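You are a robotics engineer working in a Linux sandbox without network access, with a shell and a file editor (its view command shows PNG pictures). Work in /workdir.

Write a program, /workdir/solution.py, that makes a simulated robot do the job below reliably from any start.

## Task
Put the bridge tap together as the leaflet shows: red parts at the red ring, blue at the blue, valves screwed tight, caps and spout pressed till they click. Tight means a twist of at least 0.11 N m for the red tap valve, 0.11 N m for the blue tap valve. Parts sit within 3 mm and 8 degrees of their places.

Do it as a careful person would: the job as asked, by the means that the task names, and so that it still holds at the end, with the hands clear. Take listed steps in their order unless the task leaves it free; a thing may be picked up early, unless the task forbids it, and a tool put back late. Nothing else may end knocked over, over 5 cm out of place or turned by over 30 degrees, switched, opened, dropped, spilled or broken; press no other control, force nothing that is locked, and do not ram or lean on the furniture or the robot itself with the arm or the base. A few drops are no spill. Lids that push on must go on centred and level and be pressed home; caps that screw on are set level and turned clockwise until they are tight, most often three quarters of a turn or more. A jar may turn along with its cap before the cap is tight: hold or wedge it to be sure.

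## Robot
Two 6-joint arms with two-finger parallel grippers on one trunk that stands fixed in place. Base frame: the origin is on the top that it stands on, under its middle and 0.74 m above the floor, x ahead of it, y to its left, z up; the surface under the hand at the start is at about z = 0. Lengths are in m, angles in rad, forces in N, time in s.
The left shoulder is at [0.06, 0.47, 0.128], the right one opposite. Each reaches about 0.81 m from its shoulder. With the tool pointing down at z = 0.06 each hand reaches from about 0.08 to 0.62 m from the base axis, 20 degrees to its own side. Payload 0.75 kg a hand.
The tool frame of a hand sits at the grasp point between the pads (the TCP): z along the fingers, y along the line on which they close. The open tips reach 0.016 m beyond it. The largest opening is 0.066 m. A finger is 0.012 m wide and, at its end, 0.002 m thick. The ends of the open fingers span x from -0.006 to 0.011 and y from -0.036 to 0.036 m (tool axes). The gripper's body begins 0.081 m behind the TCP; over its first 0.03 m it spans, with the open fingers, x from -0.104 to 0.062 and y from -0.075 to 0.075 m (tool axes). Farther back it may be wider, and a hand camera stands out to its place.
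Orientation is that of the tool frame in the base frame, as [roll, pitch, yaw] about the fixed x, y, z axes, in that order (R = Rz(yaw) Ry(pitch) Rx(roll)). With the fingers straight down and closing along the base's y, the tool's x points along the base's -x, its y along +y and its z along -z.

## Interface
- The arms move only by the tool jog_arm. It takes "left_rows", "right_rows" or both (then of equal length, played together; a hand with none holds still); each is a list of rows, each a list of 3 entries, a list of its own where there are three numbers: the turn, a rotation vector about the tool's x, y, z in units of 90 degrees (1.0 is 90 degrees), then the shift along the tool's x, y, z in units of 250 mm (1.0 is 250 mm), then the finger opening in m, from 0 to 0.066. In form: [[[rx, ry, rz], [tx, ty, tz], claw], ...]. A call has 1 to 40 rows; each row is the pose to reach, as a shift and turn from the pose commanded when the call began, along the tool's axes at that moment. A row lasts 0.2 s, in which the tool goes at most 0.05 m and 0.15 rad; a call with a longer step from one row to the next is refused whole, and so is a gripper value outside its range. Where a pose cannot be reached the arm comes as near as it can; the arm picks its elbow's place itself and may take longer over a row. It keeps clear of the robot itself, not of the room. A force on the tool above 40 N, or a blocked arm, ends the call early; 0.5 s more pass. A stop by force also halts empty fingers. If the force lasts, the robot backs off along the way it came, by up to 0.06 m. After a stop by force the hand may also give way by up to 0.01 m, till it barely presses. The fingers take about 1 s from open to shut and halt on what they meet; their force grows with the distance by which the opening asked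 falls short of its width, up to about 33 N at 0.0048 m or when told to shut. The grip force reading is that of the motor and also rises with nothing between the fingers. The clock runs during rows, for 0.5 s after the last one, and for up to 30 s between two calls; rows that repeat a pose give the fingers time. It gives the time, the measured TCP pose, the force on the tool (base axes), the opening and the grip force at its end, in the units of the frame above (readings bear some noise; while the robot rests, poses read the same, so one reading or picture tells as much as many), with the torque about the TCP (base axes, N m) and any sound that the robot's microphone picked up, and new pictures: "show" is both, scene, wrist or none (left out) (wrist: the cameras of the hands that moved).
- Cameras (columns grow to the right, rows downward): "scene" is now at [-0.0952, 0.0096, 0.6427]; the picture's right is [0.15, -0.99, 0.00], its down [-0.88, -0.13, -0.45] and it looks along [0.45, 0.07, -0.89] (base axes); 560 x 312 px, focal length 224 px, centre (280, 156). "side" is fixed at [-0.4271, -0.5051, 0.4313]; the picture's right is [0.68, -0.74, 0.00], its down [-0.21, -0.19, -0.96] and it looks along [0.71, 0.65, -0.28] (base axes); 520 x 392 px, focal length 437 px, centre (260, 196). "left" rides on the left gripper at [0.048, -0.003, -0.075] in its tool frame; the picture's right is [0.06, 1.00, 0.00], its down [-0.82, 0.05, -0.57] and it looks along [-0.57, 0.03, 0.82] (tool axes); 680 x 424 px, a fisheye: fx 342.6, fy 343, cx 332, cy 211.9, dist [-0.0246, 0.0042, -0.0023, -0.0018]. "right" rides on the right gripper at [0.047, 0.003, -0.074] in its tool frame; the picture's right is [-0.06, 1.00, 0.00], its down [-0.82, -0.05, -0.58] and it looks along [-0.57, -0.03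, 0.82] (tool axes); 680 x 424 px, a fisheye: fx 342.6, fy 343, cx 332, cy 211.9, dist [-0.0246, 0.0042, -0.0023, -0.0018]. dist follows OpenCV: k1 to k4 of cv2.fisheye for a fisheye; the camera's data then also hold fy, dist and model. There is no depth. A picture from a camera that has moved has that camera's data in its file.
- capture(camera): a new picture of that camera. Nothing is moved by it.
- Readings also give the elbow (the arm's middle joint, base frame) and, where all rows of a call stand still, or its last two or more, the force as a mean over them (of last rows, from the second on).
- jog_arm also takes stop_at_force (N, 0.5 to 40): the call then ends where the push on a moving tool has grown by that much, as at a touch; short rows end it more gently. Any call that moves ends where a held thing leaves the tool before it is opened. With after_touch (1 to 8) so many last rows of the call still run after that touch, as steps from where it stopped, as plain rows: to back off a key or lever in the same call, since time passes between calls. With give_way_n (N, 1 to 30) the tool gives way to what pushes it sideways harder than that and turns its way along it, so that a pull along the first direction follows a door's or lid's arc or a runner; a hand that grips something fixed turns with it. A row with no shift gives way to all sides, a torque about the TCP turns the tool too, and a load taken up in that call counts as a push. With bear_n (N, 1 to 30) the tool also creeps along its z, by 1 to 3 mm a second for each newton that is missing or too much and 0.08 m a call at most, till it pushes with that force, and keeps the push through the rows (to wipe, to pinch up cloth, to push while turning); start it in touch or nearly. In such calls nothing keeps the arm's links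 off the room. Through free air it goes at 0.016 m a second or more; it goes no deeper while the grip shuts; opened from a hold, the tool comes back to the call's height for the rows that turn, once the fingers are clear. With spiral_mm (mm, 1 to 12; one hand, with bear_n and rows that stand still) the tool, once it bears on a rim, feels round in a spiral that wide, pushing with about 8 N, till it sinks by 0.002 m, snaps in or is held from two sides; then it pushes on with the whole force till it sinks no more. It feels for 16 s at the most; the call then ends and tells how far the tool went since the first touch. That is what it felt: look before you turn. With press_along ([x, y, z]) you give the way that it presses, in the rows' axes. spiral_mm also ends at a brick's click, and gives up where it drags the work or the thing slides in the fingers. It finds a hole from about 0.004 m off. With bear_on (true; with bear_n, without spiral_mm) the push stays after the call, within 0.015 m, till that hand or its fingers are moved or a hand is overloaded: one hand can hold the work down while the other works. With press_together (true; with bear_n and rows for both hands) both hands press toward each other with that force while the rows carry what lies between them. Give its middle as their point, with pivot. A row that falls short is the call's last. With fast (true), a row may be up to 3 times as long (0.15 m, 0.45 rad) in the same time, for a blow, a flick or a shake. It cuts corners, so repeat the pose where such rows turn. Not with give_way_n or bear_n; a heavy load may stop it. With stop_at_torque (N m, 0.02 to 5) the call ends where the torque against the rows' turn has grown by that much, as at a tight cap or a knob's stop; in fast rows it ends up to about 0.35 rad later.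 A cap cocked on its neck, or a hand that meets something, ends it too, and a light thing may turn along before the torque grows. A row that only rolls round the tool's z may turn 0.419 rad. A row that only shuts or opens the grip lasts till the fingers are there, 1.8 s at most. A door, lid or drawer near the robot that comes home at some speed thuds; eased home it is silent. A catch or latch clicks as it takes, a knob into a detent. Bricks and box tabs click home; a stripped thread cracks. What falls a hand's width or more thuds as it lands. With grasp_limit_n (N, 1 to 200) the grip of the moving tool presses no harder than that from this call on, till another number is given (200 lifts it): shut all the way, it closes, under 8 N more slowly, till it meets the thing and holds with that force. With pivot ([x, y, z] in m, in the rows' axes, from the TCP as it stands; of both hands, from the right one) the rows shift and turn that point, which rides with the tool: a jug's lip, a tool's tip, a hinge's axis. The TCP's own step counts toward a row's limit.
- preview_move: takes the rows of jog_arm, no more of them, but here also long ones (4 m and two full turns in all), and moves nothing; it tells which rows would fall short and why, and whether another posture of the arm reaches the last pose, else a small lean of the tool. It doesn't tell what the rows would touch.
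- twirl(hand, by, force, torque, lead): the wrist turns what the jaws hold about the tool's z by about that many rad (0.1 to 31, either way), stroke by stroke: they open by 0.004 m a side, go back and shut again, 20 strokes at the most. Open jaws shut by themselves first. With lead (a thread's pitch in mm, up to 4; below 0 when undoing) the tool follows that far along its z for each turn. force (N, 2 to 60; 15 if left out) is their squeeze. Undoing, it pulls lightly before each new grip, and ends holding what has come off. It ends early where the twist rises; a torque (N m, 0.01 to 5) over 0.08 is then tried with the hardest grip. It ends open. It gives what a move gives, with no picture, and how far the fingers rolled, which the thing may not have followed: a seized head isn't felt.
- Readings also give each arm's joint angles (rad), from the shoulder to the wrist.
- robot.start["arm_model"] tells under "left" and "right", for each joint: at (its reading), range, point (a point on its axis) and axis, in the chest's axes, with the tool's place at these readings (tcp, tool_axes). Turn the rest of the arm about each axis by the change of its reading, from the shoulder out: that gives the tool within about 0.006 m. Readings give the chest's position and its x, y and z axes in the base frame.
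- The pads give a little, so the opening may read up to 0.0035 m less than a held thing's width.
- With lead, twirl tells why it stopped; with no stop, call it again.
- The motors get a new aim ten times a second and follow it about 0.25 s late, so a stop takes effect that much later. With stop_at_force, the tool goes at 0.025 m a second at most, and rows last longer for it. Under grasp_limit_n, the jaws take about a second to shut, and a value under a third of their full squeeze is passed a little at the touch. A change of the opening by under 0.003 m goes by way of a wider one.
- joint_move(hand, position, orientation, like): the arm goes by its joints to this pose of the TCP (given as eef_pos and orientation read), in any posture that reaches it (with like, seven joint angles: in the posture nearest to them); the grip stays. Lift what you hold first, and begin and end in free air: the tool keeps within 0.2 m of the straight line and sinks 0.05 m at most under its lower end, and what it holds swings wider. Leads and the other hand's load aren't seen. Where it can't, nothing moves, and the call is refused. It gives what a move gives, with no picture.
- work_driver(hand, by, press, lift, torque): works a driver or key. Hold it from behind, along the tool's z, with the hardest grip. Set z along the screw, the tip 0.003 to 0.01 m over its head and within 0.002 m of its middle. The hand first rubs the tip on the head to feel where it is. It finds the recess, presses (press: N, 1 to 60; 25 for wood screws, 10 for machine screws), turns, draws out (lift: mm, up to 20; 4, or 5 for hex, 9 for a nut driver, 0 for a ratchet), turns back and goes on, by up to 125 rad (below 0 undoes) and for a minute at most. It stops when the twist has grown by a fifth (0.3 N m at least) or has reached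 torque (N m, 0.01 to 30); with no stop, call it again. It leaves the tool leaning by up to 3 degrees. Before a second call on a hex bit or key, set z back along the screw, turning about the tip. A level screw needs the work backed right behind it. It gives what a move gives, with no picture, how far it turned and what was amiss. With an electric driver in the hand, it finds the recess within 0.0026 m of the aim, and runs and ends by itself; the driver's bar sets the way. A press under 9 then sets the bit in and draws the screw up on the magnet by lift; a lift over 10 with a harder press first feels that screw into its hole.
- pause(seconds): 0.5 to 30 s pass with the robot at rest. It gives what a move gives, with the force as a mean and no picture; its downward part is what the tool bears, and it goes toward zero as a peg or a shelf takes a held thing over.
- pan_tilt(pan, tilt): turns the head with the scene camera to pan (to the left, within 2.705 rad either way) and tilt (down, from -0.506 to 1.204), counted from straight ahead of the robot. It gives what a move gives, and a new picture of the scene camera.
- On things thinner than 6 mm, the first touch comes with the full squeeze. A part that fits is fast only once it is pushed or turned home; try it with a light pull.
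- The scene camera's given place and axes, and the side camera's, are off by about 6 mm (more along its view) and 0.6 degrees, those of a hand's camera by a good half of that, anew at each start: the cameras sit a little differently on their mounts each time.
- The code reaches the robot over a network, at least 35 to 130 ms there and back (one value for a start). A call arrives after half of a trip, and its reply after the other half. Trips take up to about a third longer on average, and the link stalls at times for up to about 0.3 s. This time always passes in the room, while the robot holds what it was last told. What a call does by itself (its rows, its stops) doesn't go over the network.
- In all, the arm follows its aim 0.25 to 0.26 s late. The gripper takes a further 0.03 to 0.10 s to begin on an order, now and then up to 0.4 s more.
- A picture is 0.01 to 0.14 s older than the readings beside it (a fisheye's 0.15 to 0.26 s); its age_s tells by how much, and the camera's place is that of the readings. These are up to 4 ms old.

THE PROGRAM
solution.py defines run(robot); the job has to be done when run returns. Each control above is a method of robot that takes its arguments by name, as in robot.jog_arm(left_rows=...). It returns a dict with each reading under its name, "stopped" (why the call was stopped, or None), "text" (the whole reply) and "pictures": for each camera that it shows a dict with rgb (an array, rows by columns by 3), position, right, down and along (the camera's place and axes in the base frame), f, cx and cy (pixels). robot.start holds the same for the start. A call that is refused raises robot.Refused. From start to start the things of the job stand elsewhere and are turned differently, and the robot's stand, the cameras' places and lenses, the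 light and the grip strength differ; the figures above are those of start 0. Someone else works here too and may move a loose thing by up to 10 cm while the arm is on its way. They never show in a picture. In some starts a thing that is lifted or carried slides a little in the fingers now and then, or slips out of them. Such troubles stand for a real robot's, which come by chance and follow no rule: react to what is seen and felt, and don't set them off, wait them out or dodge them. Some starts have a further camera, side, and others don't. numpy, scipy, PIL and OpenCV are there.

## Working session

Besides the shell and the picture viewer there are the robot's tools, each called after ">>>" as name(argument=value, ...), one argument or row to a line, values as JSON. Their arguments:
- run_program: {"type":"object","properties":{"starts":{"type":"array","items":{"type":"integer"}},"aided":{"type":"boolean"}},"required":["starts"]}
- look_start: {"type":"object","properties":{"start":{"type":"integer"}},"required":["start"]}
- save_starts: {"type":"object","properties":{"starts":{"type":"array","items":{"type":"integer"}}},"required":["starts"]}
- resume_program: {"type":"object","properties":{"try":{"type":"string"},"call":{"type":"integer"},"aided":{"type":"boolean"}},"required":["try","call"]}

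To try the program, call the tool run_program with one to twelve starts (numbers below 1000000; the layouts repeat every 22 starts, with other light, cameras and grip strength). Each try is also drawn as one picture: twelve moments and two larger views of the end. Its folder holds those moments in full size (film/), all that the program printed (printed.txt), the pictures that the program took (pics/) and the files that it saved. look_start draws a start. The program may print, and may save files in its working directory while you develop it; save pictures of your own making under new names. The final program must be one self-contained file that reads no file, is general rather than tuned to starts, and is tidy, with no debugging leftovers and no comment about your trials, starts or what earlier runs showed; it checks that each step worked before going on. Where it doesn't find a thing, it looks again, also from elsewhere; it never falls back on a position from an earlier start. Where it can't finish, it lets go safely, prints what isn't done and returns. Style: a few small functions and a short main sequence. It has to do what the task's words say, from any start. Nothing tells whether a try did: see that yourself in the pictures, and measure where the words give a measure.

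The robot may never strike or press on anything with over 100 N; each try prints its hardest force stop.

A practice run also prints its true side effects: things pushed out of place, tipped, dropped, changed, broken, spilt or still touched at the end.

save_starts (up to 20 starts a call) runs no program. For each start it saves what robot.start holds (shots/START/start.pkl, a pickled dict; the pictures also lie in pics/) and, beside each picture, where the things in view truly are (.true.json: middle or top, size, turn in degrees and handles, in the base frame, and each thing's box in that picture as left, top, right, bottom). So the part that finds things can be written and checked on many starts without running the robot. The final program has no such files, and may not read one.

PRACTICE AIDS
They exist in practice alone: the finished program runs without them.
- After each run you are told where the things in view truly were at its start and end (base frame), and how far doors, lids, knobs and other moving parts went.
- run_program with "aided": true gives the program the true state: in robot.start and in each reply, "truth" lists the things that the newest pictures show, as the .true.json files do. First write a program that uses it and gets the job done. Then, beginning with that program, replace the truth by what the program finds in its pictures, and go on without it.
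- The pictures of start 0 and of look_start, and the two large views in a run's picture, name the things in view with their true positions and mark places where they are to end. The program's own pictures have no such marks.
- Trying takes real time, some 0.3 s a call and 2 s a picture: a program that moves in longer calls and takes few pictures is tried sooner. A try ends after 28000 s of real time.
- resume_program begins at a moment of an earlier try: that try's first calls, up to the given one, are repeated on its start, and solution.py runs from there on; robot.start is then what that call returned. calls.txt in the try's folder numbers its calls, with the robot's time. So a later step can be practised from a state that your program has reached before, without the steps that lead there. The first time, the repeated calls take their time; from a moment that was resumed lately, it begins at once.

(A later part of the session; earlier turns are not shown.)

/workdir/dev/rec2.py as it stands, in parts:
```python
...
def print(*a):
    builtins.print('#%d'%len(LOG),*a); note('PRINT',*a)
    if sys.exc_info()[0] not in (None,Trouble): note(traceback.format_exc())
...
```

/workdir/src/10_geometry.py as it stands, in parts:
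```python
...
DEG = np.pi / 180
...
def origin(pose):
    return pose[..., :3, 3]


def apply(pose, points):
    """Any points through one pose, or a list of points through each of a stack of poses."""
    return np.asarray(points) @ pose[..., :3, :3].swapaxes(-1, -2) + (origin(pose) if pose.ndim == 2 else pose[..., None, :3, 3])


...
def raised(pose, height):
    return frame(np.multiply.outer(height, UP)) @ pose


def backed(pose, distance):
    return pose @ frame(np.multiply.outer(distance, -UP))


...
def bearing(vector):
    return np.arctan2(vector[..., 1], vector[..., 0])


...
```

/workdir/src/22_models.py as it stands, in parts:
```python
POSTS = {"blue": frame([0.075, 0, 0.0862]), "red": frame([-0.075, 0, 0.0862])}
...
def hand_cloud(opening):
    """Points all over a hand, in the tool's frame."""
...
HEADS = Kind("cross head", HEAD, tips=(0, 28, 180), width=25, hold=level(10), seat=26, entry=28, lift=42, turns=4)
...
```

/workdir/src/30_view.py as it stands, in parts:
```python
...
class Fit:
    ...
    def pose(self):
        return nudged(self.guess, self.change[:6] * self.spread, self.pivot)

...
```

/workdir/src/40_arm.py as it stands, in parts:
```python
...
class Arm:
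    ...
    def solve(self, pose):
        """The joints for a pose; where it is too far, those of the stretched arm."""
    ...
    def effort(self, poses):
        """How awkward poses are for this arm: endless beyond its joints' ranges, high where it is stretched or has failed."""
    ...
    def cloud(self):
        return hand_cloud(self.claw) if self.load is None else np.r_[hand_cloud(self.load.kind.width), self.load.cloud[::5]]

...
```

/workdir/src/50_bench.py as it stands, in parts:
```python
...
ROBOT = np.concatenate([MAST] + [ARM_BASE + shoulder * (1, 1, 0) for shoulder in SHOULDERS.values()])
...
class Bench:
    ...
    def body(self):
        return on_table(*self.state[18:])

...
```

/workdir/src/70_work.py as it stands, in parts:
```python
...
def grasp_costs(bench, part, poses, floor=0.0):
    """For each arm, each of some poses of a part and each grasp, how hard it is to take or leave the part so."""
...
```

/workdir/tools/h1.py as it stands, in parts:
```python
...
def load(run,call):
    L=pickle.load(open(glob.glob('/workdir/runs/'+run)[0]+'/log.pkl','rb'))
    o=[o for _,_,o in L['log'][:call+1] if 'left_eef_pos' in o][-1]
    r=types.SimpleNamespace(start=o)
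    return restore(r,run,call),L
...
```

```bash
cd /workdir; cat tools/h1.py; cat src/22_models.py; grep -h "would meet" runs/037_start152/printed.txt | cut -c1-500 | head -4
```

```text
import sys,pickle,glob,types
import numpy as np
np.set_printoptions(precision=1,suppress=True,linewidth=200)
src=''.join(open(f).read() for f in sorted(glob.glob('/workdir/src/*.py')))+'\nimport pickle\n'+open('/workdir/dev/res.py').read()
exec(src)
def load(run,call):
    L=pickle.load(open(glob.glob('/workdir/runs/'+run)[0]+'/log.pkl','rb'))
    o=[o for _,_,o in L['log'][:call+1] if 'left_eef_pos' in o][-1]
    r=types.SimpleNamespace(start=o)
    return restore(r,run,call),L
if __name__=='__main__':
    b,L=load('030_start98',392)
    place=POSTS['blue']
    for p in [p for p in b.parts if p.kind is HEADS]:
        c,part,arm,grasp,rest=plan(b,p,place); print(c,arm.name)
    b.parts.remove(part)
    for tilt in (0,-2,-4.7,2,4.7):
        lp=nudged(inverse(grasp),np.array([1.8e-3,0,1.1e-3,0,tilt*DEG,0])*(tilt!=0),frame(0.01*UP))
        goals=b.body@place@HEADS.seats@inverse(lp)
        print(tilt,b.costs(arm,HEADS,goals),arm.effort(goals),arm.effort(raised(goals,HEADS.lift)),arm.effort(backed(goals,.05)))
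        print(np.round(arm.solve(raised(goals,HEADS.lift)),2).tolist())


POSTS = {"blue": frame([0.075, 0, 0.0862]), "red": frame([-0.075, 0, 0.0862])}
SOCKET = frame([0, 0, 0.0942])
BODY = Shape([lathe([(27.3, -43), (27.3, -40.7), (20, -36)], post, 0.6) for post in POSTS.values()]
             + [lathe([(19, -36), (19, -10)], post, 0) for post in POSTS.values()]
             + [lathe([(20.1, -10), (20.1, 0), (10.3, 0), (10.3, -1)], post) for post in POSTS.values()]
             + [lathe([(16, -2), (16, 0), (9.35, 0), (9.35, -1)], SOCKET), lathe([(16, -40), (16, -2)], SOCKET, 0),
                lathe([(10, -60), (10, 60)], frame([0, 0, 0.063], [0, np.pi / 2, 0]), 0)],
             [((-135, -80, 0), (135, 80, 38.8))])
RING = Shape([lathe([(20, -20), (20, -8)])])
BOARD = Shape([lathe([(11, 41), (10.5, 41), (10.5, 40)], frame([x, 0.085, 0])) for x in (-0.045, 0.045)]
              + [lathe([(3, 9), (3, 24), (0, 24)], frame([x, -0.085, 0])) for x in (-0.05, 0.05)],
              [((-125, -150, 9), (125, 150, 9)), ((-90, 60, 9), (90, 110, 41))])
VALVE = Shape([lathe([(0, 0), (6.3, 0), (8.1, 2), (8.2, 12)]), lathe([(8.2, 12), (8.2, 19), (9.6, 20), (9.6, 28)]),
               lathe([(9.6, 28), (12, 28), (12, 40), (11, 40)], weight=0),
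               lathe([(11, 40), (10.4, 40), (10.4, 48), (9.6, 50), (7.8, 51), (3.8, 51)]),
               lathe([(3.9, 51), (3.9, 80), (3.5, 81.3), (2.7, 82), (0, 82)])])
SHROUD = Shape([lathe([(13.7, 1), (13.7, 0), (19, 0), (18.5, 17), (16.5, 22), (12, 25), (8, 26)]),
                lathe([(8, 26), (4.7, 26), (4.7, 25)], weight=5), lathe([(4.7, 26), (0, 26)]), lathe([(0, 0), (13.7, 0)])])
HEAD = Shape([lathe([(4.4, 1), (4.4, 0), (10, 0), (11.2, 3), (10.5, 16), (8.8, 20), (4.4, 20), (4.4, 19)]),
              lathe([(0, 0), (4.4, 0)]), lathe([(4.4, 20), (0, 20)])]
             + [lathe([(3.2, 11), (3, 18), (4.9, 25), (4.6, 27), (3, 29), (0, 29)],
                      about("z", turn) @ frame([0, 0, 0.013], [0, np.pi / 2, 0])) for turn in circle(4) + np.pi / 4])
CAP = Shape([lathe([(4.2, 1), (4.2, 0), (9.4, 0), (9.4, 10.3), (8.2, 13), (4.9, 14.7), (0, 15.2)]), lathe([(0, 0), (4.2, 0)])])
ARCH = frame([0, -0.055, 0.112]) @ about("x", np.linspace(0, np.pi, 40)) @ frame([0, 0.055, 0])
SPOUT = Shape([lathe([(0, 0), (7, 0), (8.5, 1.5), (8.5, 25), (14, 25), (14, 37), (9, 42)], weight=2), lathe([(9, 42), (9, 112)]),
               Tube(ARCH, np.full(len(ARCH), 0.009)), lathe([(9, 0), (9, 7), (10.5, 7), (10.5, 26), (0, 26)], ARCH[-1])])
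STAND = Shape([lathe([(10, 25), (9.5, 25), (9.5, 24)])],
              [((-165, -245, -5), (85, 55, -5)), ((-20, -20, -5), (20, 20, 25)), ((-12, -122, -5), (12, -98, 86))])
SPOUT_ON_STAND = Shape(SPOUT.tubes, STAND.boxes)

FINGER_EDGES = MM * np.array([[(14.3, 15.3, -15.7), (7.3, 1.2, 18.1)], [(7.3, 0.1, 16.0), (-1.3, 0.1, 15.9)],
                              [(-2.0, 0.1, 15.7), (-24.1, 6.2, -45.1)], [(6.8, 3.8, -26.1), (8.5, 7.0, -40.9)],
                              [(9.7, 6.6, -43.6), (15.5, 7.1, -49.6)], [(15.5, 7.9, -55.8), (3.5, 7.6, -55.9)]])
FINGER_COVER = MM * polyline([(-2, 0, 17), (7, 0, 19), (15, 15, -15), (19, 25, -28), (22, 45, -36), (22, 150, -36),
                              (-100, 150, -90), (-42, 10, -90), (-24, 6, -45), (-2, 0, 17)], 8)


class Fingers:
    """The edges of the open fingers, in the tool's frame."""

    def __init__(self, opening):
        self.opening = opening

    def outline(self, eye):
        counts = (14, 6, 20, 5, 5, 6)
        points = np.concatenate([np.linspace(*edge, 2 * n + 1)[1::2] for edge, n in zip(FINGER_EDGES, counts)])
        course = np.repeat(unit(FINGER_EDGES[:, 1] - FINGER_EDGES[:, 0]), counts, axis=0)
        return [np.concatenate([half, half * (1, -1, 1)]) for half in (points + (0, self.opening / 2, 0), course)]


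HAND_BOXES = [((-15, -75, -98), (15, 75, -72)), ((20, -10, -88), (62, 10, -72)), ((-112, -22, -135), (-65, 22, -92)),
              ((-65, -12, -128), (-20, 12, -85)), ((-35, -30, -230), (20, 30, -110))]


def hand_cloud(opening):
    """Points all over a hand, in the tool's frame."""
    back = np.r_[0:24:4, 24:90:9]
    low, high, thick = (np.interp(back, (0, 32, 66, 88), run) for run in ((-2, -14, -26, -20), (7, 15, 26, 20), (2, 15, 27, 35)))
    corners = itertools.product((low, (low + high) / 2, high), (back / 10, thick))
    finger = MM * np.concatenate([np.c_[x, y, 16 - back] for x, y in corners]) + (0, opening / 2, 0)
    return np.concatenate([finger, finger * (1, -1, 1)] + [MM * lattice(*box, 24) for box in HAND_BOXES])


class Kind:
    """A kind of part: how it may lie, how it is held and how it goes on. Measures are given in mm and degrees.

    It is held across the z axis of the pose hold, where it has that width, with the fingertips reaching past by bite. Its
    foot goes to the height seat; higher by entry it meets what it goes on, and higher by lift it is well clear.
    """

    def __init__(self, name, shape, tips, width, hold, seat, entry, lift, turns=24, bite=4, coloured=False, clicks=False):
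        self.name, self.shape, self.coloured, self.clicks = name, shape, coloured, clicks
        self.width, self.opening, self.entry, self.lift = MM * np.array([width, width + 18, entry, lift])
        self.tips = DEG * np.array(tips)
        self.seats = level(seat) @ about("z", circle(turns) + np.pi / 4 * (turns == 4))
        grasps = pointing((0, 0, 0), circle(turns), np.arange(-30, 151, 10) * DEG)
        slant = np.sin(lean(grasps))
        self.grasps = hold @ backed(raised(grasps, 0.0018 * slant), MM * (16 - bite - 4 * slant ** 4)) @ frame([-0.0025, 0, 0])
        self.tilts = np.pi - lean(self.grasps)


def level(height):
    return frame(MM * height * UP)


BALANCE = ARCH[16]  # right over the spout's centre of mass: held anywhere else, its weight turns it between the pads
VALVES = Kind("valve", VALVE, tips=(0, 90), width=22.5, hold=level(37), seat=-22, entry=22, lift=42, coloured=True)
SHROUDS = Kind("shroud", SHROUD, tips=(0, 25, 90, 180), width=38, hold=level(12), seat=0, entry=30, lift=68)
HEADS = Kind("cross head", HEAD, tips=(0, 28, 180), width=25, hold=level(10), seat=26, entry=28, lift=42, turns=4)
CAPS = Kind("cap", CAP, tips=(0, 90, 137, 180), width=19, hold=level(8.5), seat=46, entry=9, lift=23, coloured=True, clicks=True)
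SPOUTS = Kind("spout", SPOUT, tips=(0, -90, 90), width=16, hold=BALANCE, seat=-25, entry=25, lift=50, bite=12, clicks=True)
KINDS = (VALVES, SHROUDS, HEADS, CAPS, SPOUTS)


@dataclasses.dataclass(eq=False)
class Part:
    kind: Kind
    colour: str
    pose: np.ndarray
    fast: bool = False  # screwed tight or clicked home
    felt: bool = False  # the fingers have had it where it is

    @property
    def middle(self):
        return apply(self.pose, self.kind.shape.middle)

    @property
    def cloud(self):
        return apply(self.pose, self.kind.shape.cloud)
```

```bash
cd /workdir; cat dev/res.py dev/rec2.py | head -150; ls runs | tail -30 | tr '\n' ' '; ls runs/037_start152 | head
```

```text
def restore(robot,run,call):
    import glob
    L=pickle.load(open(glob.glob('/workdir/runs/'+run)[0]+'/log.pkl','rb')); now=robot.start; robot.start=L['log'][0][2]
    b=Bench(robot); robot.start=now; K={k.name:k for k in KINDS}; un=lambda p:Part(K[p[0]],*p[1:])
    if 'check' in L['keep']: S=L['keep']['check'][call]
    else:
        F={f['label']:f['pose'] for f in L['fits'][::-1]}
        S=dict(state=L['keep']['state'],doubt=b.doubt/10+1e-6*np.eye(21),mount=L['keep']['mount'],board=F['measure_fixture BOARD'],stand=F['measure_fixture SPOUT_ON_STAND'],walls=lattice((.53,-.25,0),(.53,.25,0),.012),
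               parts=[('spout','grey',F['measure_stand SPOUT'],False)],mounted=[(c,(k.name,c,raised(p@k.seats[0],-.006*(k is VALVES)),True)) for k,c,p in STEPS[:8]])
    b.state[:]=S['state']; b.doubt=S['doubt']; b.body_seen=True; b.fixtures={BOARD:S['board'],STAND:S['stand']}; b.parts=list(map(un,S['parts']))
    b.walls=(S['walls'][:,None]+lattice((0,0,0),(0,0,.27),.012)).reshape(-1,3); b.mounted={(K[p[0]],c):un(p) for c,p in S['mounted']}; b.mount(None)
    for p in b.mounted.values(): p.felt=True
    for a,m in zip(b.arms,S['mount']):
        a.mount=m; a.reply=now; a.goal=a.joints; a.aim=a.read_pose
        if length(a.goal-PARKED)<.1: a.goal=PARKED
    return b
def main(robot):
    def gap(F):
        log=pickle.load(open('/workdir/runs/'+F[0]+'/log.pkl','rb'))['log']; o=[o for _,_,o in log[:F[1]+1] if 'left_eef_pos' in o][-1]
        return sum(length(np.subtract(o[k],robot.start[k])) for k in('left_eef_pos','right_eef_pos'))
    bench=restore(robot,*min(FROM,key=gap))
    for step in STEPS[len(bench.mounted):UPTO]: persist(bench,install,*step)
    bench.park()
UPTO=None


# ======================= dev harness
import pickle, builtins, time, traceback, sys
np.set_printoptions(precision=1, suppress=True, linewidth=200)
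NPIC={}; LOG=[]; FITS=[]; OUT=open('out.txt','w'); KEEP={}; VIEWS={}; CUR={}
def note(*a): builtins.print(*a,file=OUT,flush=True)
def print(*a):
    builtins.print('#%d'%len(LOG),*a); note('PRINT',*a)
    if sys.exc_info()[0] not in (None,Trouble): note(traceback.format_exc())
def pstr(p): return '%s lean %.1f@%.0f yaw %.1f'%(origin(p)*1e3,lean(p)/DEG,bearing(p[:,2])/DEG,bearing(p[:,0])/DEG)
def dstr(d): return '%s %s'%(d[:3]*1e3,np.degrees(d[3:]))
SKIP=('stops so far','time_s','left_','right_','chest','head pan','left joints','right joints')
class Rec:
    def __init__(s, robot):
        s.r=robot; s.start=robot.start; s.Refused=robot.Refused
        LOG.append(('start',{},robot.start))
    def __getattr__(s,name):
        f=getattr(s.r,name)
        def g(**k):
            if len(LOG)>MAXCALLS: raise KeyboardInterrupt('too many calls')
            out=f(**k)
            for c,p in out.get('pictures',{}).items(): NPIC[c]=NPIC.get(c,0)+1; p['id']='%s%d'%(c[0].upper(),NPIC[c]); p['call']=len(LOG)
            LOG.append((name,k,{**out,'pictures':{c:{a:b for a,b in p.items() if a!='rgb'} for c,p in out.get('pictures',{}).items()}}))
            h=k.get('hand') or ('left' if 'left_rows' in k else 'right' if 'right_rows' in k else None)
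            extra=[l for l in out['text'].split('\n') if not l.startswith(SKIP)] if h else ''
            opts={a:b for a,b in k.items() if not a.endswith('rows') and a not in('position','orientation','like','hand')}
            if h:
                A=CUR['bench'].arms[h=='right']; A.reply=out
                note('  #%d t%.0f'%(len(LOG)-1,out['time_s']),name[:5]*(name!='jog_arm'),h[0],len(k.get(h+'_rows',())),opts or '',origin(A.pose)*1e3,'lag',A.lag*1e3,'F',np.array(out[h+'_force']),'Tz',out[h+'_ft_torque'][2],'w%.1f'%(out[h+'_grip_width']*1e3),extra or '')
            else: note('  #%d'%(len(LOG)-1),name,*[p['id'] for p in out.get('pictures',{}).values()],'heard' in out['text'] and out['text'][out['text'].index('heard'):][:30] or '')
            return out
        return g
_vinit=View.__init__
def vinit(self,picture,pose):
    _vinit(self,picture,pose); VIEWS[picture.get('id')]=({a:b for a,b in picture.items() if a!='rgb'},pose)
View.__init__=vinit
SHAPES={globals()[n]:n for n in 'BODY BOARD VALVE SHROUD HEAD CAP SPOUT SPOUT_ON_STAND'.split()}
TN=dict(VALVE='tap valve',SHROUD='shroud',HEAD='head',CAP='index',SPOUT='spout',BODY='body')
def truth_near(name,p,call):
    T=[t for t in LOG[call][2].get('truth') or [] if TN.get(name,'?') in t['name']]
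    if not T: return ''
    t=min(T,key=lambda t:length(p-t['centre'])); return 'TRUE d%s yaw %s tilt %s z %s'%((p-t['centre'])*1e3,t['yaw'],t['tilt'],t['foot_top_z'][0])
def true_body(call):
    for _,_,o in LOG[call::-1]:
        for t in o.get('truth') or []:
            if 'body' in t['name']: return on_table(*t['centre'][:2],t['yaw']*DEG)
    return np.eye(4)
_finit=Fit.__init__
def finit(self,views,shape,*a,**k):
    _finit(self,views,shape,*a,**k); fr=sys._getframe(1)
    while fr.f_code.co_name.startswith(('<','best_fit')): fr=fr.f_back
    who=fr.f_code.co_name; name=SHAPES.get(shape,'tap'); ids=[v.lens['id'] for v in views]
    FITS.append(dict(ids=ids,label=who+' '+name,q=self.quality,pix=[self.contour(v)[0].astype(np.float32) for v in views],pose=self.pose,cams=[v.pose for v in views],guess=self.guess,pivot=self.pivot,spread=self.spread))
    if who not in('recognise','find_fixture'):
        note('   fit',who,name,*ids,'q%.2f'%self.quality,pstr(self.pose),'chg',dstr(self.change[:6]*self.spread),truth_near(name,apply((true_body(views[-1].lens['call']) if who in('watch','measure') else np.eye(4))@self.pose,shape.middle),views[-1].lens['call']) if name in TN else '')
Fit.__init__=finit
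_likeness=likeness
def likeness(fit,spots):
    e=_likeness(fit,spots); FITS[-1]['e']=e; return e
_recognise=recognise
def recognise(spots):
    height=spots[0].height; views=[s.view for s in spots]; n=len(FITS); p=_recognise(spots); F=sorted([f for f in FITS[n:] if 'e' in f],key=lambda f:-f['e']); last=FITS[-1]; del FITS[n:]; FITS.append(last if 'e' not in last else F[0])
    KEEP.setdefault('rec',[]).append(dict(ids=[v.lens['id'] for v in views],free=[np.packbits(v.free>0) for v in views],spots=[(s.colour,s.pixels.astype(np.int16)) for s in spots],height=height))
    note('   RECOG',*[v.lens['id'] for v in views],spots[0].colour,'h%.0f'%(height*1e3),p and (p.kind.name+' '+pstr(p.pose)+' q%.2f '%FITS[-1]['q']+truth_near(SHAPES[p.kind.shape],p.middle,views[-1].lens['call'])),*['|%s %d q%.2f e%d'%(f['label'][10:],lean(f['pose'])/DEG,f['q'],f['e']) for f in F[:4]])
    return p
def traced(name,show):
    f=globals()[name]
    def g(*a,**k):
        note('==',name,show(*a) if show else ''); return f(*a,**k)
    globals()[name]=g
for n in 'survey look_around examine set_down thread_on sight sight_spout screw_tight measure watch adjust recover'.split(): traced(n,None)
def pk(p): return (p.kind.name,p.colour,p.pose,p.fast,p.felt)
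def snap(b): return dict(state=b.state.copy(),doubt=b.doubt.copy(),mounted=[(c,pk(p)) for (k,c),p in b.mounted.items()],parts=[pk(p) for p in b.parts],board=b.fixtures.get(BOARD),stand=b.fixtures.get(STAND),walls=b.walls[b.walls[:,2]==0],mount=[a.mount for a in b.arms])
traced('install',lambda b,k,c,p:KEEP.setdefault('check',{}).update({len(LOG)-1:snap(b)}) or '%s %s @%d'%(c,k.name,len(LOG)-1))
traced('take_hold',lambda b,a,p,g:'%s %s %s grasp z%.0f az%.0f tilt%.0f'%(a.name,p.kind.name,pstr(p.pose),g[2,3]*1e3,bearing(g[:,1])/DEG-90,p.kind.tilts[np.abs(p.kind.grasps-g).sum((1,2)).argmin()]/DEG))
_plan=plan
def plan(*a):
    t=time.process_time(); w=_plan(*a); note('   PLAN cost %.1f'%w[0],w[2].name,w[4] is not None and pstr(w[4]),'cpu %.0f'%(time.process_time()-t)); return w
_route=Bench.route
def route(self,arm,joints):
    path=_route(self,arm,joints); poses=arm.forward(polyline(path,.03)); ne=np.min([length(difference(poses,end)*np.repeat([1,.1],3)) for end in poses[[0,-1]]],0)
    g=self.obstacles().query(apply(poses,arm.cloud),distance_upper_bound=.035)[0].min(1)
    if g.min()<.008: note('   ROUTE gap %.1f at %d/%d, ends %.1f %.1f'%(g.min()*1e3,g.argmin(),len(g),g[0]*1e3,g[-1]*1e3))
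    return path
Bench.route=route
_binit=Bench.__init__
def binit(self,robot): _binit(self,robot); CUR['bench']=self
Bench.__init__=binit
import warnings
warnings.showwarning=lambda m,*a,**k:note('WARN',m,[f.name for f in traceback.extract_stack()][-9:])
MAXCALLS=1300
main=run
def run(robot):
    r=Rec(robot); t=time.process_time()
    try: main(r)
    except BaseException: note(traceback.format_exc()); builtins.print(traceback.format_exc()[-300:])
    finally:
        note('cpu',time.process_time()-t); B=CUR['bench']; KEEP['state']=B.state; KEEP['mount']=[a.mount for a in B.arms]
        pickle.dump(dict(log=LOG,fits=FITS,views=VIEWS,keep=KEEP),open('log.pkl','wb'))
033_start110 033_start119 033_start127 033_start131 033_start97 033_start98 034_start97 035_start131 036_start132 036_start133 036_start134 036_start135 036_start136 036_start137 036_start138 036_start139 036_start140 036_start141 036_start142 037_start143 037_start144 037_start145 037_start146 037_start147 037_start148 037_start149 037_start150 037_start151 037_start152 037_start153 calls.txt
film
film.png
log.pkl
out.txt
pics
printed.txt
solution.py
```

```bash
cd /workdir; grep -c "would meet" runs/0[2-3]*/out.txt | grep -v ":0"; grep -h "would meet" runs/037_start152/out.txt | cut -c80-600 | head -3; grep -h "take_hold left cross head \[[0-9.]* *3[0-9][0-9]\|take_hold left cross head \[1[0-9.]* *[3-6][0-9][0-9]" runs/03*/out.txt | cut -c1-130 | sort | uniq | head -40
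```

```text
runs/021_start49/out.txt:5
runs/021_start57/out.txt:4
runs/023_start45/out.txt:16
runs/023_start64/out.txt:1
runs/029_start94/out.txt:6
runs/033_start97/out.txt:3
runs/037_start152/out.txt:8
z -0.18 w42.7 ["left hand out of reach, approached as far as the arm can: row 3 (row 3: the arm would meet the robot's body; short by 0.006 m and 0.0 rad)"]
2] Tz 0.1 w42.7 ["left hand out of reach, approached as far as the arm can: row 16 (row 16: the arm would meet the robot's body; short by 0.014 m and 0.0 rad)"]
] Tz 0.08 w42.7 ["left hand out of reach, approached as far as the arm can: row 1 (row 1: the arm would meet the robot's body; short by 0.008 m and 0.0 rad)"]
== take_hold left cross head [174.8 585.9  11.1] lean 0.0@-75 yaw 69.2 grasp z22 az0 tilt0
== take_hold left cross head [175.1 309.6  11.5] lean 0.0@-165 yaw 50.0 grasp z22 az-90 tilt0
== take_hold left cross head [175.5 587.7  11.4] lean 0.0@5 yaw 68.9 grasp z22 az0 tilt0
== take_hold left cross head [177.1 309.6  11.9] lean 0.0@-163 yaw 49.5 grasp z22 az-90 tilt0
== take_hold left cross head [178.3 586.9  10. ] lean 0.0@-5 yaw 67.5 grasp z22 az0 tilt0
== take_hold left cross head [178.4 586.   12.4] lean 0.0@121 yaw 69.4 grasp z22 az0 tilt0
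== take_hold left cross head [202.6 377.6   7.5] lean 0.0@11 yaw 41.9 grasp z22 az-90 tilt0
== take_hold left cross head [205.1 378.1   8.3] lean 0.0@-149 yaw 42.1 grasp z22 az-90 tilt0
== take_hold left cross head [249.5 355.8   8.4] lean 0.0@-119 yaw 65.7 grasp z23 az-180 tilt10
== take_hold left cross head [250.  356.1   8.5] lean 0.0@-109 yaw 66.0 grasp z23 az-180 tilt10
== take_hold left cross head [272.8 397.1   8. ] lean 0.0@-133 yaw 8.7 grasp z23 az0 tilt10
== take_hold left cross head [273.  396.9   7.3] lean 0.0@-56 yaw 8.6 grasp z23 az0 tilt10
== take_hold left cross head [273.  397.2   7.4] lean 0.0@-103 yaw 8.7 grasp z23 az0 tilt10
== take_hold left cross head [273.  398.   10.9] lean 0.0@-111 yaw 8.1 grasp z23 az0 tilt10
== take_hold left cross head [294.6 392.9  12.6] lean 0.0@-93 yaw 73.6 grasp z22 az-90 tilt0
== take_hold left cross head [308.6 226.3  14. ] lean 0.0@-167 yaw 29.6 grasp z23 az-90 tilt20
== take_hold left cross head [308.6 227.4  14.4] lean 0.0@35 yaw 30.6 grasp z23 az-90 tilt20
== take_hold left cross head [308.9 227.   13.8] lean 0.0@178 yaw 29.7 grasp z23 az-90 tilt20
== take_hold left cross head [309.1 226.5  14. ] lean 0.0@143 yaw 32.0 grasp z23 az-90 tilt20
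== take_hold left cross head [309.2 228.6  14.1] lean 0.0@176 yaw 28.8 grasp z23 az-180 tilt20
== take_hold left cross head [309.5 225.7  14.3] lean 0.0@121 yaw 31.0 grasp z23 az-90 tilt20
== take_hold left cross head [309.6 227.4  13.5] lean 0.0@161 yaw 29.9 grasp z23 az-90 tilt20
== take_hold left cross head [309.8 230.3   9. ] lean 0.0@-150 yaw 28.4 grasp z23 az-90 tilt10
== take_hold left cross head [310.3 228.5  14.4] lean 0.0@157 yaw 29.8 grasp z23 az-90 tilt20
== take_hold left cross head [322.9 394.7  10.8] lean 0.0@-79 yaw 40.1 grasp z22 az0 tilt0
== take_hold left cross head [327.4 363.1  11.7] lean 0.0@149 yaw 14.8 grasp z22 az0 tilt0
== take_hold left cross head [330.1 362.7   9.9] lean 0.0@23 yaw 15.7 grasp z22 az0 tilt0
== take_hold left cross head [331.9 429.3  -0.9] lean 0.0@-21 yaw 81.4 grasp z23 az-90 tilt10
== take_hold left cross head [334.4 430.8   1.9] lean 0.0@-114 yaw -7.9 grasp z22 az90 tilt0
== take_hold left cross head [335.9 432.2   0.8] lean 0.0@-50 yaw 82.5 grasp z23 az-90 tilt10
== take_hold left cross head [341.7 397.6  11.2] lean 0.0@67 yaw 29.4 grasp z23 az0 tilt10
== take_hold left cross head [343.9 399.2  11.6] lean 0.0@25 yaw 30.3 grasp z23 az0 tilt10
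== take_hold left cross head [354.6 360.8  10.9] lean 0.0@106 yaw 46.9 grasp z23 az-90 tilt10
== take_hold left cross head [356.  359.8   9.6] lean 0.0@87 yaw 46.7 grasp z23 az0 tilt10
== take_hold left cross head [367.4 438.    4.7] lean 25.8@83 yaw 98.9 grasp z22 az90 tilt10
== take_hold left cross head [367.5 437.7   5.2] lean 25.3@86 yaw 99.7 grasp z22 az90 tilt0
== take_hold left cross head [396.5 169.7   2.3] lean 0.0@-65 yaw 14.3 grasp z23 az-90 tilt10
== take_hold left cross head [397.1 168.7   3.8] lean 0.0@74 yaw 13.9 grasp z23 az-90 tilt10
== take_hold left cross head [398.1 163.1  11.4] lean 0.0@-153 yaw 11.6 grasp z23 az90 tilt10
== take_hold left cross head [398.2 163.9  13.4] lean 0.0@-139 yaw 13.1 grasp z23 az90 tilt10
```

```bash
cd /workdir; for f in runs/0[2-3]*/out.txt; do awk -v f=$f '/PLAN cost/{c=$3} /== take_hold/{ if (c>22) print f, c, $0}' $f; done | sed 's/runs\///; s/\/out.txt//; s/== take_hold//; s/  */ /g' | cut -c1-140 | tail -50; for r in 021_start49 021_start57 023_start45 023_start64 029_start94 033_start97; do echo $r; grep -h "would meet" runs/$r/out.txt | head -2 | cut -c1-60,150-280; done
```

```text
028_start80 30.6 left cross head [355.4 361. 8.8] lean 0.0@80 yaw 46.6 grasp z22 az0 tilt0
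032_start102 30.8 left cross head [356. 359.8 9.6] lean 0.0@87 yaw 46.7 grasp z23 az0 tilt10
032_start108 34.6 left cross head [161.3 115.3 0.6] lean 0.0@5 yaw 69.4 grasp z23 az-180 tilt10
032_start108 38.4 left cross head [ 83.3 329.2 1. ] lean 0.0@-171 yaw 163.1 grasp z23 az0 tilt20
032_start97 26.6 left cross head [154.7 -56.5 117.4] lean 3.0@86 yaw -19.9 grasp z22 az-90 tilt0
033_start110 48.0 left valve [475.3 191.2 13. ] lean 90.5@-75 yaw 71.7 grasp z36 az15 tilt120
037_start146 30.5 left cross head [354.6 360.8 10.9] lean 0.0@106 yaw 46.9 grasp z23 az-90 tilt10
037_start151 41.9 right cap [ 480. -209.5 15.7] lean 139.3@-109 yaw 67.8 grasp z7 az0 tilt120
037_start152 34.4 left cross head [161.4 116. 0.4] lean 0.0@34 yaw 69.6 grasp z23 az-180 tilt10
037_start152 38.3 left cross head [ 86.2 329.3 2.7] lean 0.0@-169 yaw 77.5 grasp z23 az90 tilt20
037_start152 42.7 left cross head [ 88.8 330.9 1.8] lean 0.0@-162 yaw 74.3 grasp z23 az-90 tilt20
037_start152 47.0 left cross head [ 88.5 333.3 0.7] lean 0.0@-95 yaw -16.6 grasp z23 az-90 tilt20
037_start152 43.9 left cross head [ 88. 332.6 1.2] lean 0.0@84 yaw 72.5 grasp z23 az90 tilt20
037_start152 45.5 left cross head [ 89.2 332.4 1.2] lean 0.0@112 yaw 74.0 grasp z23 az0 tilt20
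021_start49
  #598 t1750  l 6  [225.7 368.   49. ] lag [-8.2  8.7 19.6] can: row 2 (row 2: the arm would meet the robot's body; short by 0.009 m and 0.0 rad)"]
  #640 t1935  l 6  [225.7 367.2  48.9] lag [-8.3  7.8 19.1] : row 2 (row 2: the arm would meet the robot's body; short by 0.009 m and 0.0 rad)"]
021_start57
  #656 t2117  l 6  [ 60.9 308.8  31.3] lag [-0.2  0.4  5.4] an: row 4 (row 4: the arm would meet the robot's body; short by 0.003 m and 0.0 rad)"]
  #702 t2289  l 6  [ 62.1 308.9  31.1] lag [0.5 0.7 6.1] F [ row 4 (row 4: the arm would meet the robot's body; short by 0.004 m and 0.0 rad)"]
023_start45
  #720 t1458  r 23  [147.5 131.4 140.8] lag [129.6 -24.6  91he arm can: row 14 (row 14: the arm would meet the robot's body; short by 0.019 m and 0.052 rad)", 'the right forearm leant on some
  #722 t1462  r 13  [146.  133.  140.7] lag [128.1 -23.   91 arm can: row 2 (row 2: the arm would meet the robot's body; short by 0.021 m and 0.07 rad)", 'the right forearm leant on something
023_start64
  #718 t1456  r 21  [155.5  72.9 127.6] lag [114.1 -49.3  84he arm can: row 10 (row 10: the arm would meet the robot's body; short by 0.013 m and 0.07 rad)"]
029_start94
  #256 t638  l 24  [-75.6  82.8 205.6] lag [ 1.7  8.2 74.2] can: row 20 (row 20: the arm would meet the robot's body; short by 0.009 m and 0.017 rad)"]
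  #258 t640  l 5  [-76.5  82.4 203.8] lag [ 0.8  7.8 72.4] Fan: row 1 (row 1: the arm would meet the robot's body; short by 0.009 m and 0.017 rad)"]
033_start97
  #622 t1534  l 22  [-64.6 100.5 150.6] lag [ 0.5  2.4 19.2]an: row 20 (row 20: the arm would meet the robot's body; short by 0.011 m and 0.017 rad)"]
  #624 t1536  l 4  [-64.8 100.4 150.2] lag [ 0.3  2.3 18.9] can: row 1 (row 1: the arm would meet the robot's body; short by 0.005 m and 0.017 rad)"]
```

```bash
cd /workdir/tools; export OMP_NUM_THREADS=1; cat > /tmp/a.py <<'E'
from h1 import *
b,L=load('037_start152',325)
place=POSTS['red']
part=[p for p in b.parts if p.kind is HEADS][0]; kind=HEADS
print(origin(part.pose))
take=grasp_costs(b,part,part.pose[None],part.cloud[:,2].min())
seats=b.body@place@kind.seats
put=grasp_costs(b,part,seats).min(1)
R=KDTree(ROBOT); cloud=hand_cloud(kind.opening); arm=b.arms[0]
for i,g in enumerate(kind.grasps):
    if np.isfinite(take[0,0,i]) or abs(kind.tilts[i])<.8:
        P=part.pose@g
        st=np.array([P,raised(P,kind.lift),backed(P,.05)])
        d=R.query(apply(st,cloud))[0]
        print(i,'az%.0f tilt%.0f'%(bearing(g[:,1])/DEG-90,kind.tilts[i]/DEG),'z',np.round(P[:3,2],2).tolist(),'take %.1f put %.1f'%(take[0,0,i],put[0,i]),'eff',arm.effort(st),'gap',d.min(1)*1e3,cloud[d[0].argmin()]*1e3,np.round(arm.solve(P),2).tolist())
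E
PYTHONPATH=. python3 /tmp/a.py
```

```text
Traceback (most recent call last):
  File "/tmp/a.py", line 1, in <module>
    from h1 import *
  File "/workdir/tools/h1.py", line 5, in <module>
    exec(src)
    ~~~~^^^^^
  File "<string>", line 7, in <module>
ModuleNotFoundError: No module named 'cv2'
```

```bash
cd /workdir/tools; export OMP_NUM_THREADS=1; echo $PYTHONPATH; PYTHONPATH=.:$PYTHONPATH python3 /tmp/a.py
```

```text
[0.1 0.3 0. ]
0 az0 tilt30 z [-0.11, -0.49, -0.87] take inf put 27.0 eff [inf 3.2 3.3] gap [0.3 1.9 1.3] [  0.5  36.9 -17. ] [-0.59, -0.81, 3.04, -0.69, 0.83, -1.49]
1 az0 tilt20 z [-0.07, -0.33, -0.94] take 66.6 put 26.7 eff [5.3 0.5 0.6] gap [1.1 1.1 1. ] [ -35.   10. -134.] [-0.99, -0.76, 2.96, -0.38, 0.72, -2.09]
2 az0 tilt10 z [-0.04, -0.17, -0.98] take 40.2 put 9.2 eff [1.  0.3 0.3] gap [1.  1.8 2.5] [-65.  12. -85.] [-1.23, -0.63, 2.87, -0.13, 0.75, -2.49]
3 az0 tilt0 z [0.0, 0.0, -1.0] take 36.8 put inf eff [0.4 0.4 0.4] gap [2.1 1.8 4.5] [-17.5  25.7 -26. ] [-1.37, -0.48, 2.78, 0.0, 0.84, -2.72]
4 az0 tilt10 z [0.04, 0.17, -0.98] take 40.9 put 5.1 eff [2.2 1.6 2.1] gap [ 1.3  6.5 15.7] [-25.2  49.6 -53. ] [-1.46, -0.32, 2.68, 0.07, 0.95, -2.86]
5 az0 tilt20 z [0.07, 0.33, -0.94] take 40.8 put 4.1 eff [7.  5.4 6.6] gap [ 6.4 11.4 27.8] [-112.   22.  -92.] [-1.52, -0.17, 2.58, 0.11, 1.07, -2.93]
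6 az0 tilt30 z [0.11, 0.49, -0.87] take inf put 25.1 eff [inf inf inf] gap [13.2 13.1 37.3] [-2.  23.5 16. ] [-1.55, -0.03, 2.49, 0.13, 1.19, -2.98]
7 az0 tilt40 z [0.14, 0.63, -0.77] take inf put 26.4 eff [inf inf inf] gap [12.6 12.9 43.7] [-2.  23.5 16. ] [-1.58, 0.12, 2.4, 0.14, 1.31, -3.02]
19 az90 tilt30 z [0.49, -0.11, -0.87] take 58.3 put 27.0 eff [0.2 0.2 0.1] gap [1.7 1.6 1.7] [ -6.5 -22.7   4. ] [-2.17, -0.34, 2.82, 0.6, 0.96, 0.76]
20 az90 tilt20 z [0.33, -0.07, -0.94] take 60.2 put 26.7 eff [0.2 0.2 0.1] gap [1.1 1.2 0.3] [ 15. -75. -98.] [-1.93, -0.46, 2.82, 0.46, 0.88, 1.12]
21 az90 tilt10 z [0.17, -0.04, -0.98] take 37.8 put 9.2 eff [0.1 0.1 0.1] gap [1.  1.4 1.1] [ -8.  -23.1   0. ] [-1.66, -0.5, 2.81, 0.24, 0.83, 1.54]
22 az90 tilt0 z [0.0, 0.0, -1.0] take 33.4 put inf eff [0.2 0.2 0.2] gap [1.3 1.2 1.3] [  0.2 -26.6 -35. ] [-1.4, -0.47, 2.77, 0.0, 0.84, 1.96]
23 az90 tilt10 z [-0.17, 0.04, -0.98] take 33.7 put 5.1 eff [0.3 0.3 0.3] gap [1.3 1.8 2.3] [-25.2 -28.4 -53. ] [-1.18, -0.38, 2.72, -0.18, 0.91, 2.3]
24 az90 tilt20 z [-0.33, 0.07, -0.94] take 33.1 put 4.1 eff [0.4 0.3 0.3] gap [1.6 0.9 3.3] [  1.2 -31.6  -4. ] [-1.02, -0.26, 2.67, -0.29, 1.0, 2.54]
25 az90 tilt30 z [-0.49, 0.11, -0.87] take 53.4 put 25.1 eff [0.4 0.4 0.4] gap [1.9 1.3 9.6] [  1.  -33.2  -8. ] [-0.9, -0.12, 2.61, -0.36, 1.11, 2.7]
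26 az90 tilt40 z [-0.63, 0.14, -0.77] take 56.0 put 26.4 eff [0.8 0.4 0.5] gap [ 2.3  0.5 16.5] [ -5.  -26.8   8. ] [-0.82, 0.02, 2.54, -0.4, 1.21, 2.81]
27 az90 tilt50 z [-0.75, 0.17, -0.64] take 57.4 put 27.6 eff [3.9 1.  2.3] gap [ 1.6  0.8 22.1] [ -5.  -26.8   8. ] [-0.76, 0.17, 2.48, -0.42, 1.31, 2.89]
28 az90 tilt60 z [-0.85, 0.19, -0.5] take 59.0 put 29.2 eff [8.3 3.5 5.5] gap [ 1.4  2.4 25. ] [ -5.  -26.8   8. ] [-0.72, 0.32, 2.41, -0.44, 1.41, 2.95]
38 az-180 tilt30 z [0.11, 0.49, -0.87] take 26.4 put 27.0 eff [0. 0. 0.] gap [13.2 13.1 37.3] [  7.  -23.5  16. ] [-1.56, -0.01, 2.48, 0.12, 1.18, 0.16]
39 az-180 tilt20 z [0.07, 0.33, -0.94] take 24.6 put 26.7 eff [0. 0. 0.] gap [13.3 13.4 29.8] [ 10.  -28.4   4. ] [-1.52, -0.15, 2.57, 0.1, 1.06, 0.2]
40 az-180 tilt10 z [0.04, 0.17, -0.98] take 30.7 put 9.2 eff [0. 0. 0.] gap [ 4.   9.5 18.5] [ 25.2 -49.6 -53. ] [-1.47, -0.3, 2.67, 0.07, 0.95, 0.28]
41 az-180 tilt0 z [0.0, 0.0, -1.0] take 30.9 put inf eff [0. 0. 0.] gap [1.9 3.8 6.8] [ 21.1 -26.6 -35. ] [-1.39, -0.46, 2.76, 0.0, 0.83, 0.4]
42 az-180 tilt10 z [-0.04, -0.17, -0.98] take 34.9 put 5.1 eff [0.4 0.  0. ] gap [0.8 1.4 2.6] [ 22.7 -29.3 -62. ] [-1.26, -0.61, 2.86, -0.13, 0.74, 0.62]
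43 az-180 tilt20 z [-0.07, -0.33, -0.94] take 38.8 put 4.1 eff [4.4 0.2 0.3] gap [2.1 1.6 1.7] [  0.2 -43.2 -35. ] [-1.03, -0.74, 2.95, -0.37, 0.71, 1.01]
44 az-180 tilt30 z [-0.11, -0.49, -0.87] take inf put 25.1 eff [inf 2.7 3. ] gap [1.6 0.9 0.8] [ 12.  -31.6  -4. ] [-0.65, -0.81, 3.03, -0.68, 0.8, 1.59]
45 az-180 tilt40 z [-0.14, -0.63, -0.77] take inf put 26.4 eff [inf 7.5 6.7] gap [0.6 0.4 1.3] [  0.5 -36.9 -17. ] [-0.15, -0.69, 3.1, -0.86, 1.0, 2.23]
57 az-90 tilt30 z [-0.49, 0.11, -0.87] take 55.8 put 27.0 eff [0.1 0.1 0.1] gap [ 1.9  1.3 11.4] [10.  28.4  4. ] [-0.89, -0.1, 2.6, -0.36, 1.1, -0.43]
58 az-90 tilt20 z [-0.33, 0.07, -0.94] take 54.5 put 26.7 eff [0.1 0.1 0. ] gap [1.6 1.4 4.5] [ 24.1  27.5 -44. ] [-1.0, -0.24, 2.66, -0.29, 1.0, -0.59]
59 az-90 tilt10 z [-0.17, 0.04, -0.98] take 32.6 put 9.2 eff [0. 0. 0.] gap [1.  1.  1.6] [ 15.3  24.8 -17. ] [-1.16, -0.37, 2.72, -0.18, 0.9, -0.82]
60 az-90 tilt0 z [0.0, 0.0, -1.0] take 30.8 put inf eff [0.1 0.1 0.1] gap [2.2 2.1 1.5] [-20.7  43.2 -35. ] [-1.36, -0.46, 2.77, 0.0, 0.84, -1.15]
61 az-90 tilt10 z [0.17, -0.04, -0.98] take 34.1 put 5.1 eff [0.1 0.1 0.1] gap [1.7 1.2 1.2] [13.  23.9 -8. ] [-1.62, -0.5, 2.8, 0.24, 0.82, -1.56]
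62 az-90 tilt20 z [0.33, -0.07, -0.94] take 37.0 put 4.1 eff [0.3 0.3 0.3] gap [1.3 1.4 1.9] [11.  23.1  0. ] [-1.9, -0.47, 2.82, 0.46, 0.88, -1.99]
63 az-90 tilt30 z [0.49, -0.11, -0.87] take 59.4 put 25.1 eff [0.5 0.4 0.4] gap [1.2 1.2 1.4] [-8. 30.  0.] [-2.14, -0.36, 2.82, 0.61, 0.97, -2.35]
64 az-90 tilt40 z [0.63, -0.14, -0.77] take 60.2 put 26.4 eff [0.6 0.5 0.5] gap [1.7 0.9 2.3] [-25.2  28.4 -53. ] [-2.33, -0.2, 2.81, 0.69, 1.05, -2.62]
65 az-90 tilt50 z [0.75, -0.17, -0.64] take 59.6 put 27.6 eff [1.4 0.6 0.5] gap [0.7 0.8 1.6] [11.  23.1  0. ] [-2.46, -0.01, 2.78, 0.72, 1.13, -2.82]
```

```bash
cd /workdir/tools; nproc; python3 p2.py 151 310 802 | cut -c1-220
```

```text
2
L54 HEAD vision err [ 0.3 -0.7] z 0.2 est miss [-1.5  1.2] true [-1.2  0.5] depth -2 q 0.46 0.46 0.00
L55 HEAD vision err [ 0.9 -0.7] z -0.4 est miss [-1.  -2.4] true [-0.1 -3.1] depth -1 q 0.45 0.52 0.00
L56 HEAD vision err [ 0.1 -0.7] z 0.2 est miss [2.8 0.1] true [ 2.9 -0.6] depth -1 q 0.46 0.53 0.00
L57 HEAD vision err [-0.3 -1.1] z -0.2 est miss [-4.6  0. ] true [-4.9 -1.1] depth -1 q 0.46 0.47 0.00
L58 HEAD vision err [ 0.3 -0.4] z 0.0 est miss [0.5 2.3] true [0.8 1.9] depth -31 q 0.46 0.47 0.00
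L63 HEAD vision err [-0.  -1.6] z 2.3 est miss [0.8 0.7] true [ 0.7 -0.9] depth -30 q 0.47 0.56 0.00
R22 CAP vision err [-3.7 -1. ] z 0.6 est miss [-1.2  0.7] true [-4.9 -0.3] depth 0 q 0.65 0.43 0.00
R23 CAP vision err [-5.1 -1.5] z 0.6 est miss [-1.3  3.3] true [-6.4  1.9] depth -1 q 0.52 0.43 0.00
R24 CAP vision err [-5.1 -1.6] z 0.4 est miss [1.5 1.5] true [-3.5 -0.2] depth -1 q 0.60 0.37 0.00
R25 CAP vision err [-5.2 -2. ] z 0.2 est miss [-1.  -2.2] true [-6.2 -4.2] depth -1 q 0.63 0.41 0.00
R26 CAP vision err [-5. -2.] z 0.0 est miss [-4.4  1.8] true [-9.4 -0.2] depth -1 q 0.71 0.40 0.00
R27 CAP vision err [-5.6 -2. ] z 0.8 est miss [0.8 3.6] true [-4.7  1.5] depth -0 q 0.70 0.38 0.00
R28 CAP vision err [-4.  -2.1] z 0.9 est miss [-3.2 -2. ] true [-7.1 -4. ] depth -1 q 0.67 0.42 0.00
R29 CAP vision err [-3.8 -2.1] z 0.8 est miss [ 1.4 -0.2] true [-2.4 -2.2] depth -1 q 0.66 0.45 0.00
R30 CAP vision err [-4.4 -1. ] z 1.7 est miss [-3.   5.3] true [-7.4  4.2] depth 1 q 0.66 0.38 0.00
R31 CAP vision err [-5.5 -2.1] z 0.9 est miss [-3.1  1.9] true [-8.6 -0.2] depth -1 q 0.67 0.36 0.00
R32 CAP vision err [-3.4 -1.3] z 1.5 est miss [2.1 3.7] true [-1.3  2.4] depth -1 q 0.68 0.38 0.00
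R33 CAP vision err [-3.5 -0.9] z 1.1 est miss [-6.2  1.4] true [-9.7  0.6] depth 0 q 0.69 0.38 0.00
R34 CAP vision err [-2.7 -1.2] z 1.0 est miss [ 0.4 -0.3] true [-2.4 -1.5] depth -0 q 0.65 0.41 0.00
R35 CAP vision err [-5.8 -1.6] z 0.5 est miss [-1.5  4.7] true [-7.3  3.1] depth -133 q 0.68 0.44 0.00
R42 CAP vision err [-4.2 -0.8] z 1.3 est miss [-1.8  0.6] true [-6.  -0.1] depth 0 q 0.49 0.39 0.00
R43 CAP vision err [-3.3 -1. ] z 1.6 est miss [1.7 2.6] true [-1.6  1.6] depth 0 q 0.48 0.41 0.00
R44 CAP vision err [-3.2 -0.4] z 1.8 est miss [-2.2  3.9] true [-5.4  3.5] depth 0 q 0.51 0.39 0.00
R45 CAP vision err [-2.3 -1.7] z 0.8 est miss [ 1.  -1.8] true [-1.2 -3.5] depth -0 q 0.50 0.39 0.00
R46 CAP vision err [-4.  -1.5] z 0.7 est miss [0.1 0.6] true [-3.9 -0.9] depth 0 q 0.51 0.40 0.00
R47 CAP vision err [-1.5 -1.6] z 1.1 est miss [-4.3 -0.8] true [-5.8 -2.4] depth 0 q 0.52 0.38 0.00
R48 CAP vision err [-1.4 -1.5] z 1.1 est miss [-2.  -2.7] true [-3.4 -4.1] depth 0 q 0.52 0.39 0.00
R49 CAP vision err [-2. -1.] z 1.0 est miss [-0.5  4.7] true [-2.5  3.7] depth 1 q 0.55 0.41 0.00
R50 CAP vision err [-2.  -0.7] z 1.3 est miss [-4.6  2.1] true [-6.6  1.4] depth 0 q 0.56 0.40 0.00
R51 CAP vision err [-1.  -0.9] z 1.5 est miss [-0.9  2.6] true [-1.9  1.7] depth -0 q 0.57 0.39 0.00
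R52 CAP vision err [ 0.2 -0.7] z 1.0 est miss [-1.7  0.8] true [-1.5  0.1] depth -0 q 0.57 0.38 0.00
R53 CAP vision err [-1.4 -1.2] z 1.3 est miss [-1.  -3.1] true [-2.4 -4.4] depth 1 q 0.58 0.38 0.00
R54 CAP vision err [ 0.3 -1.1] z 1.2 est miss [1.7 0.4] true [ 2.1 -0.7] depth -8 q 0.58 0.36 0.00
```

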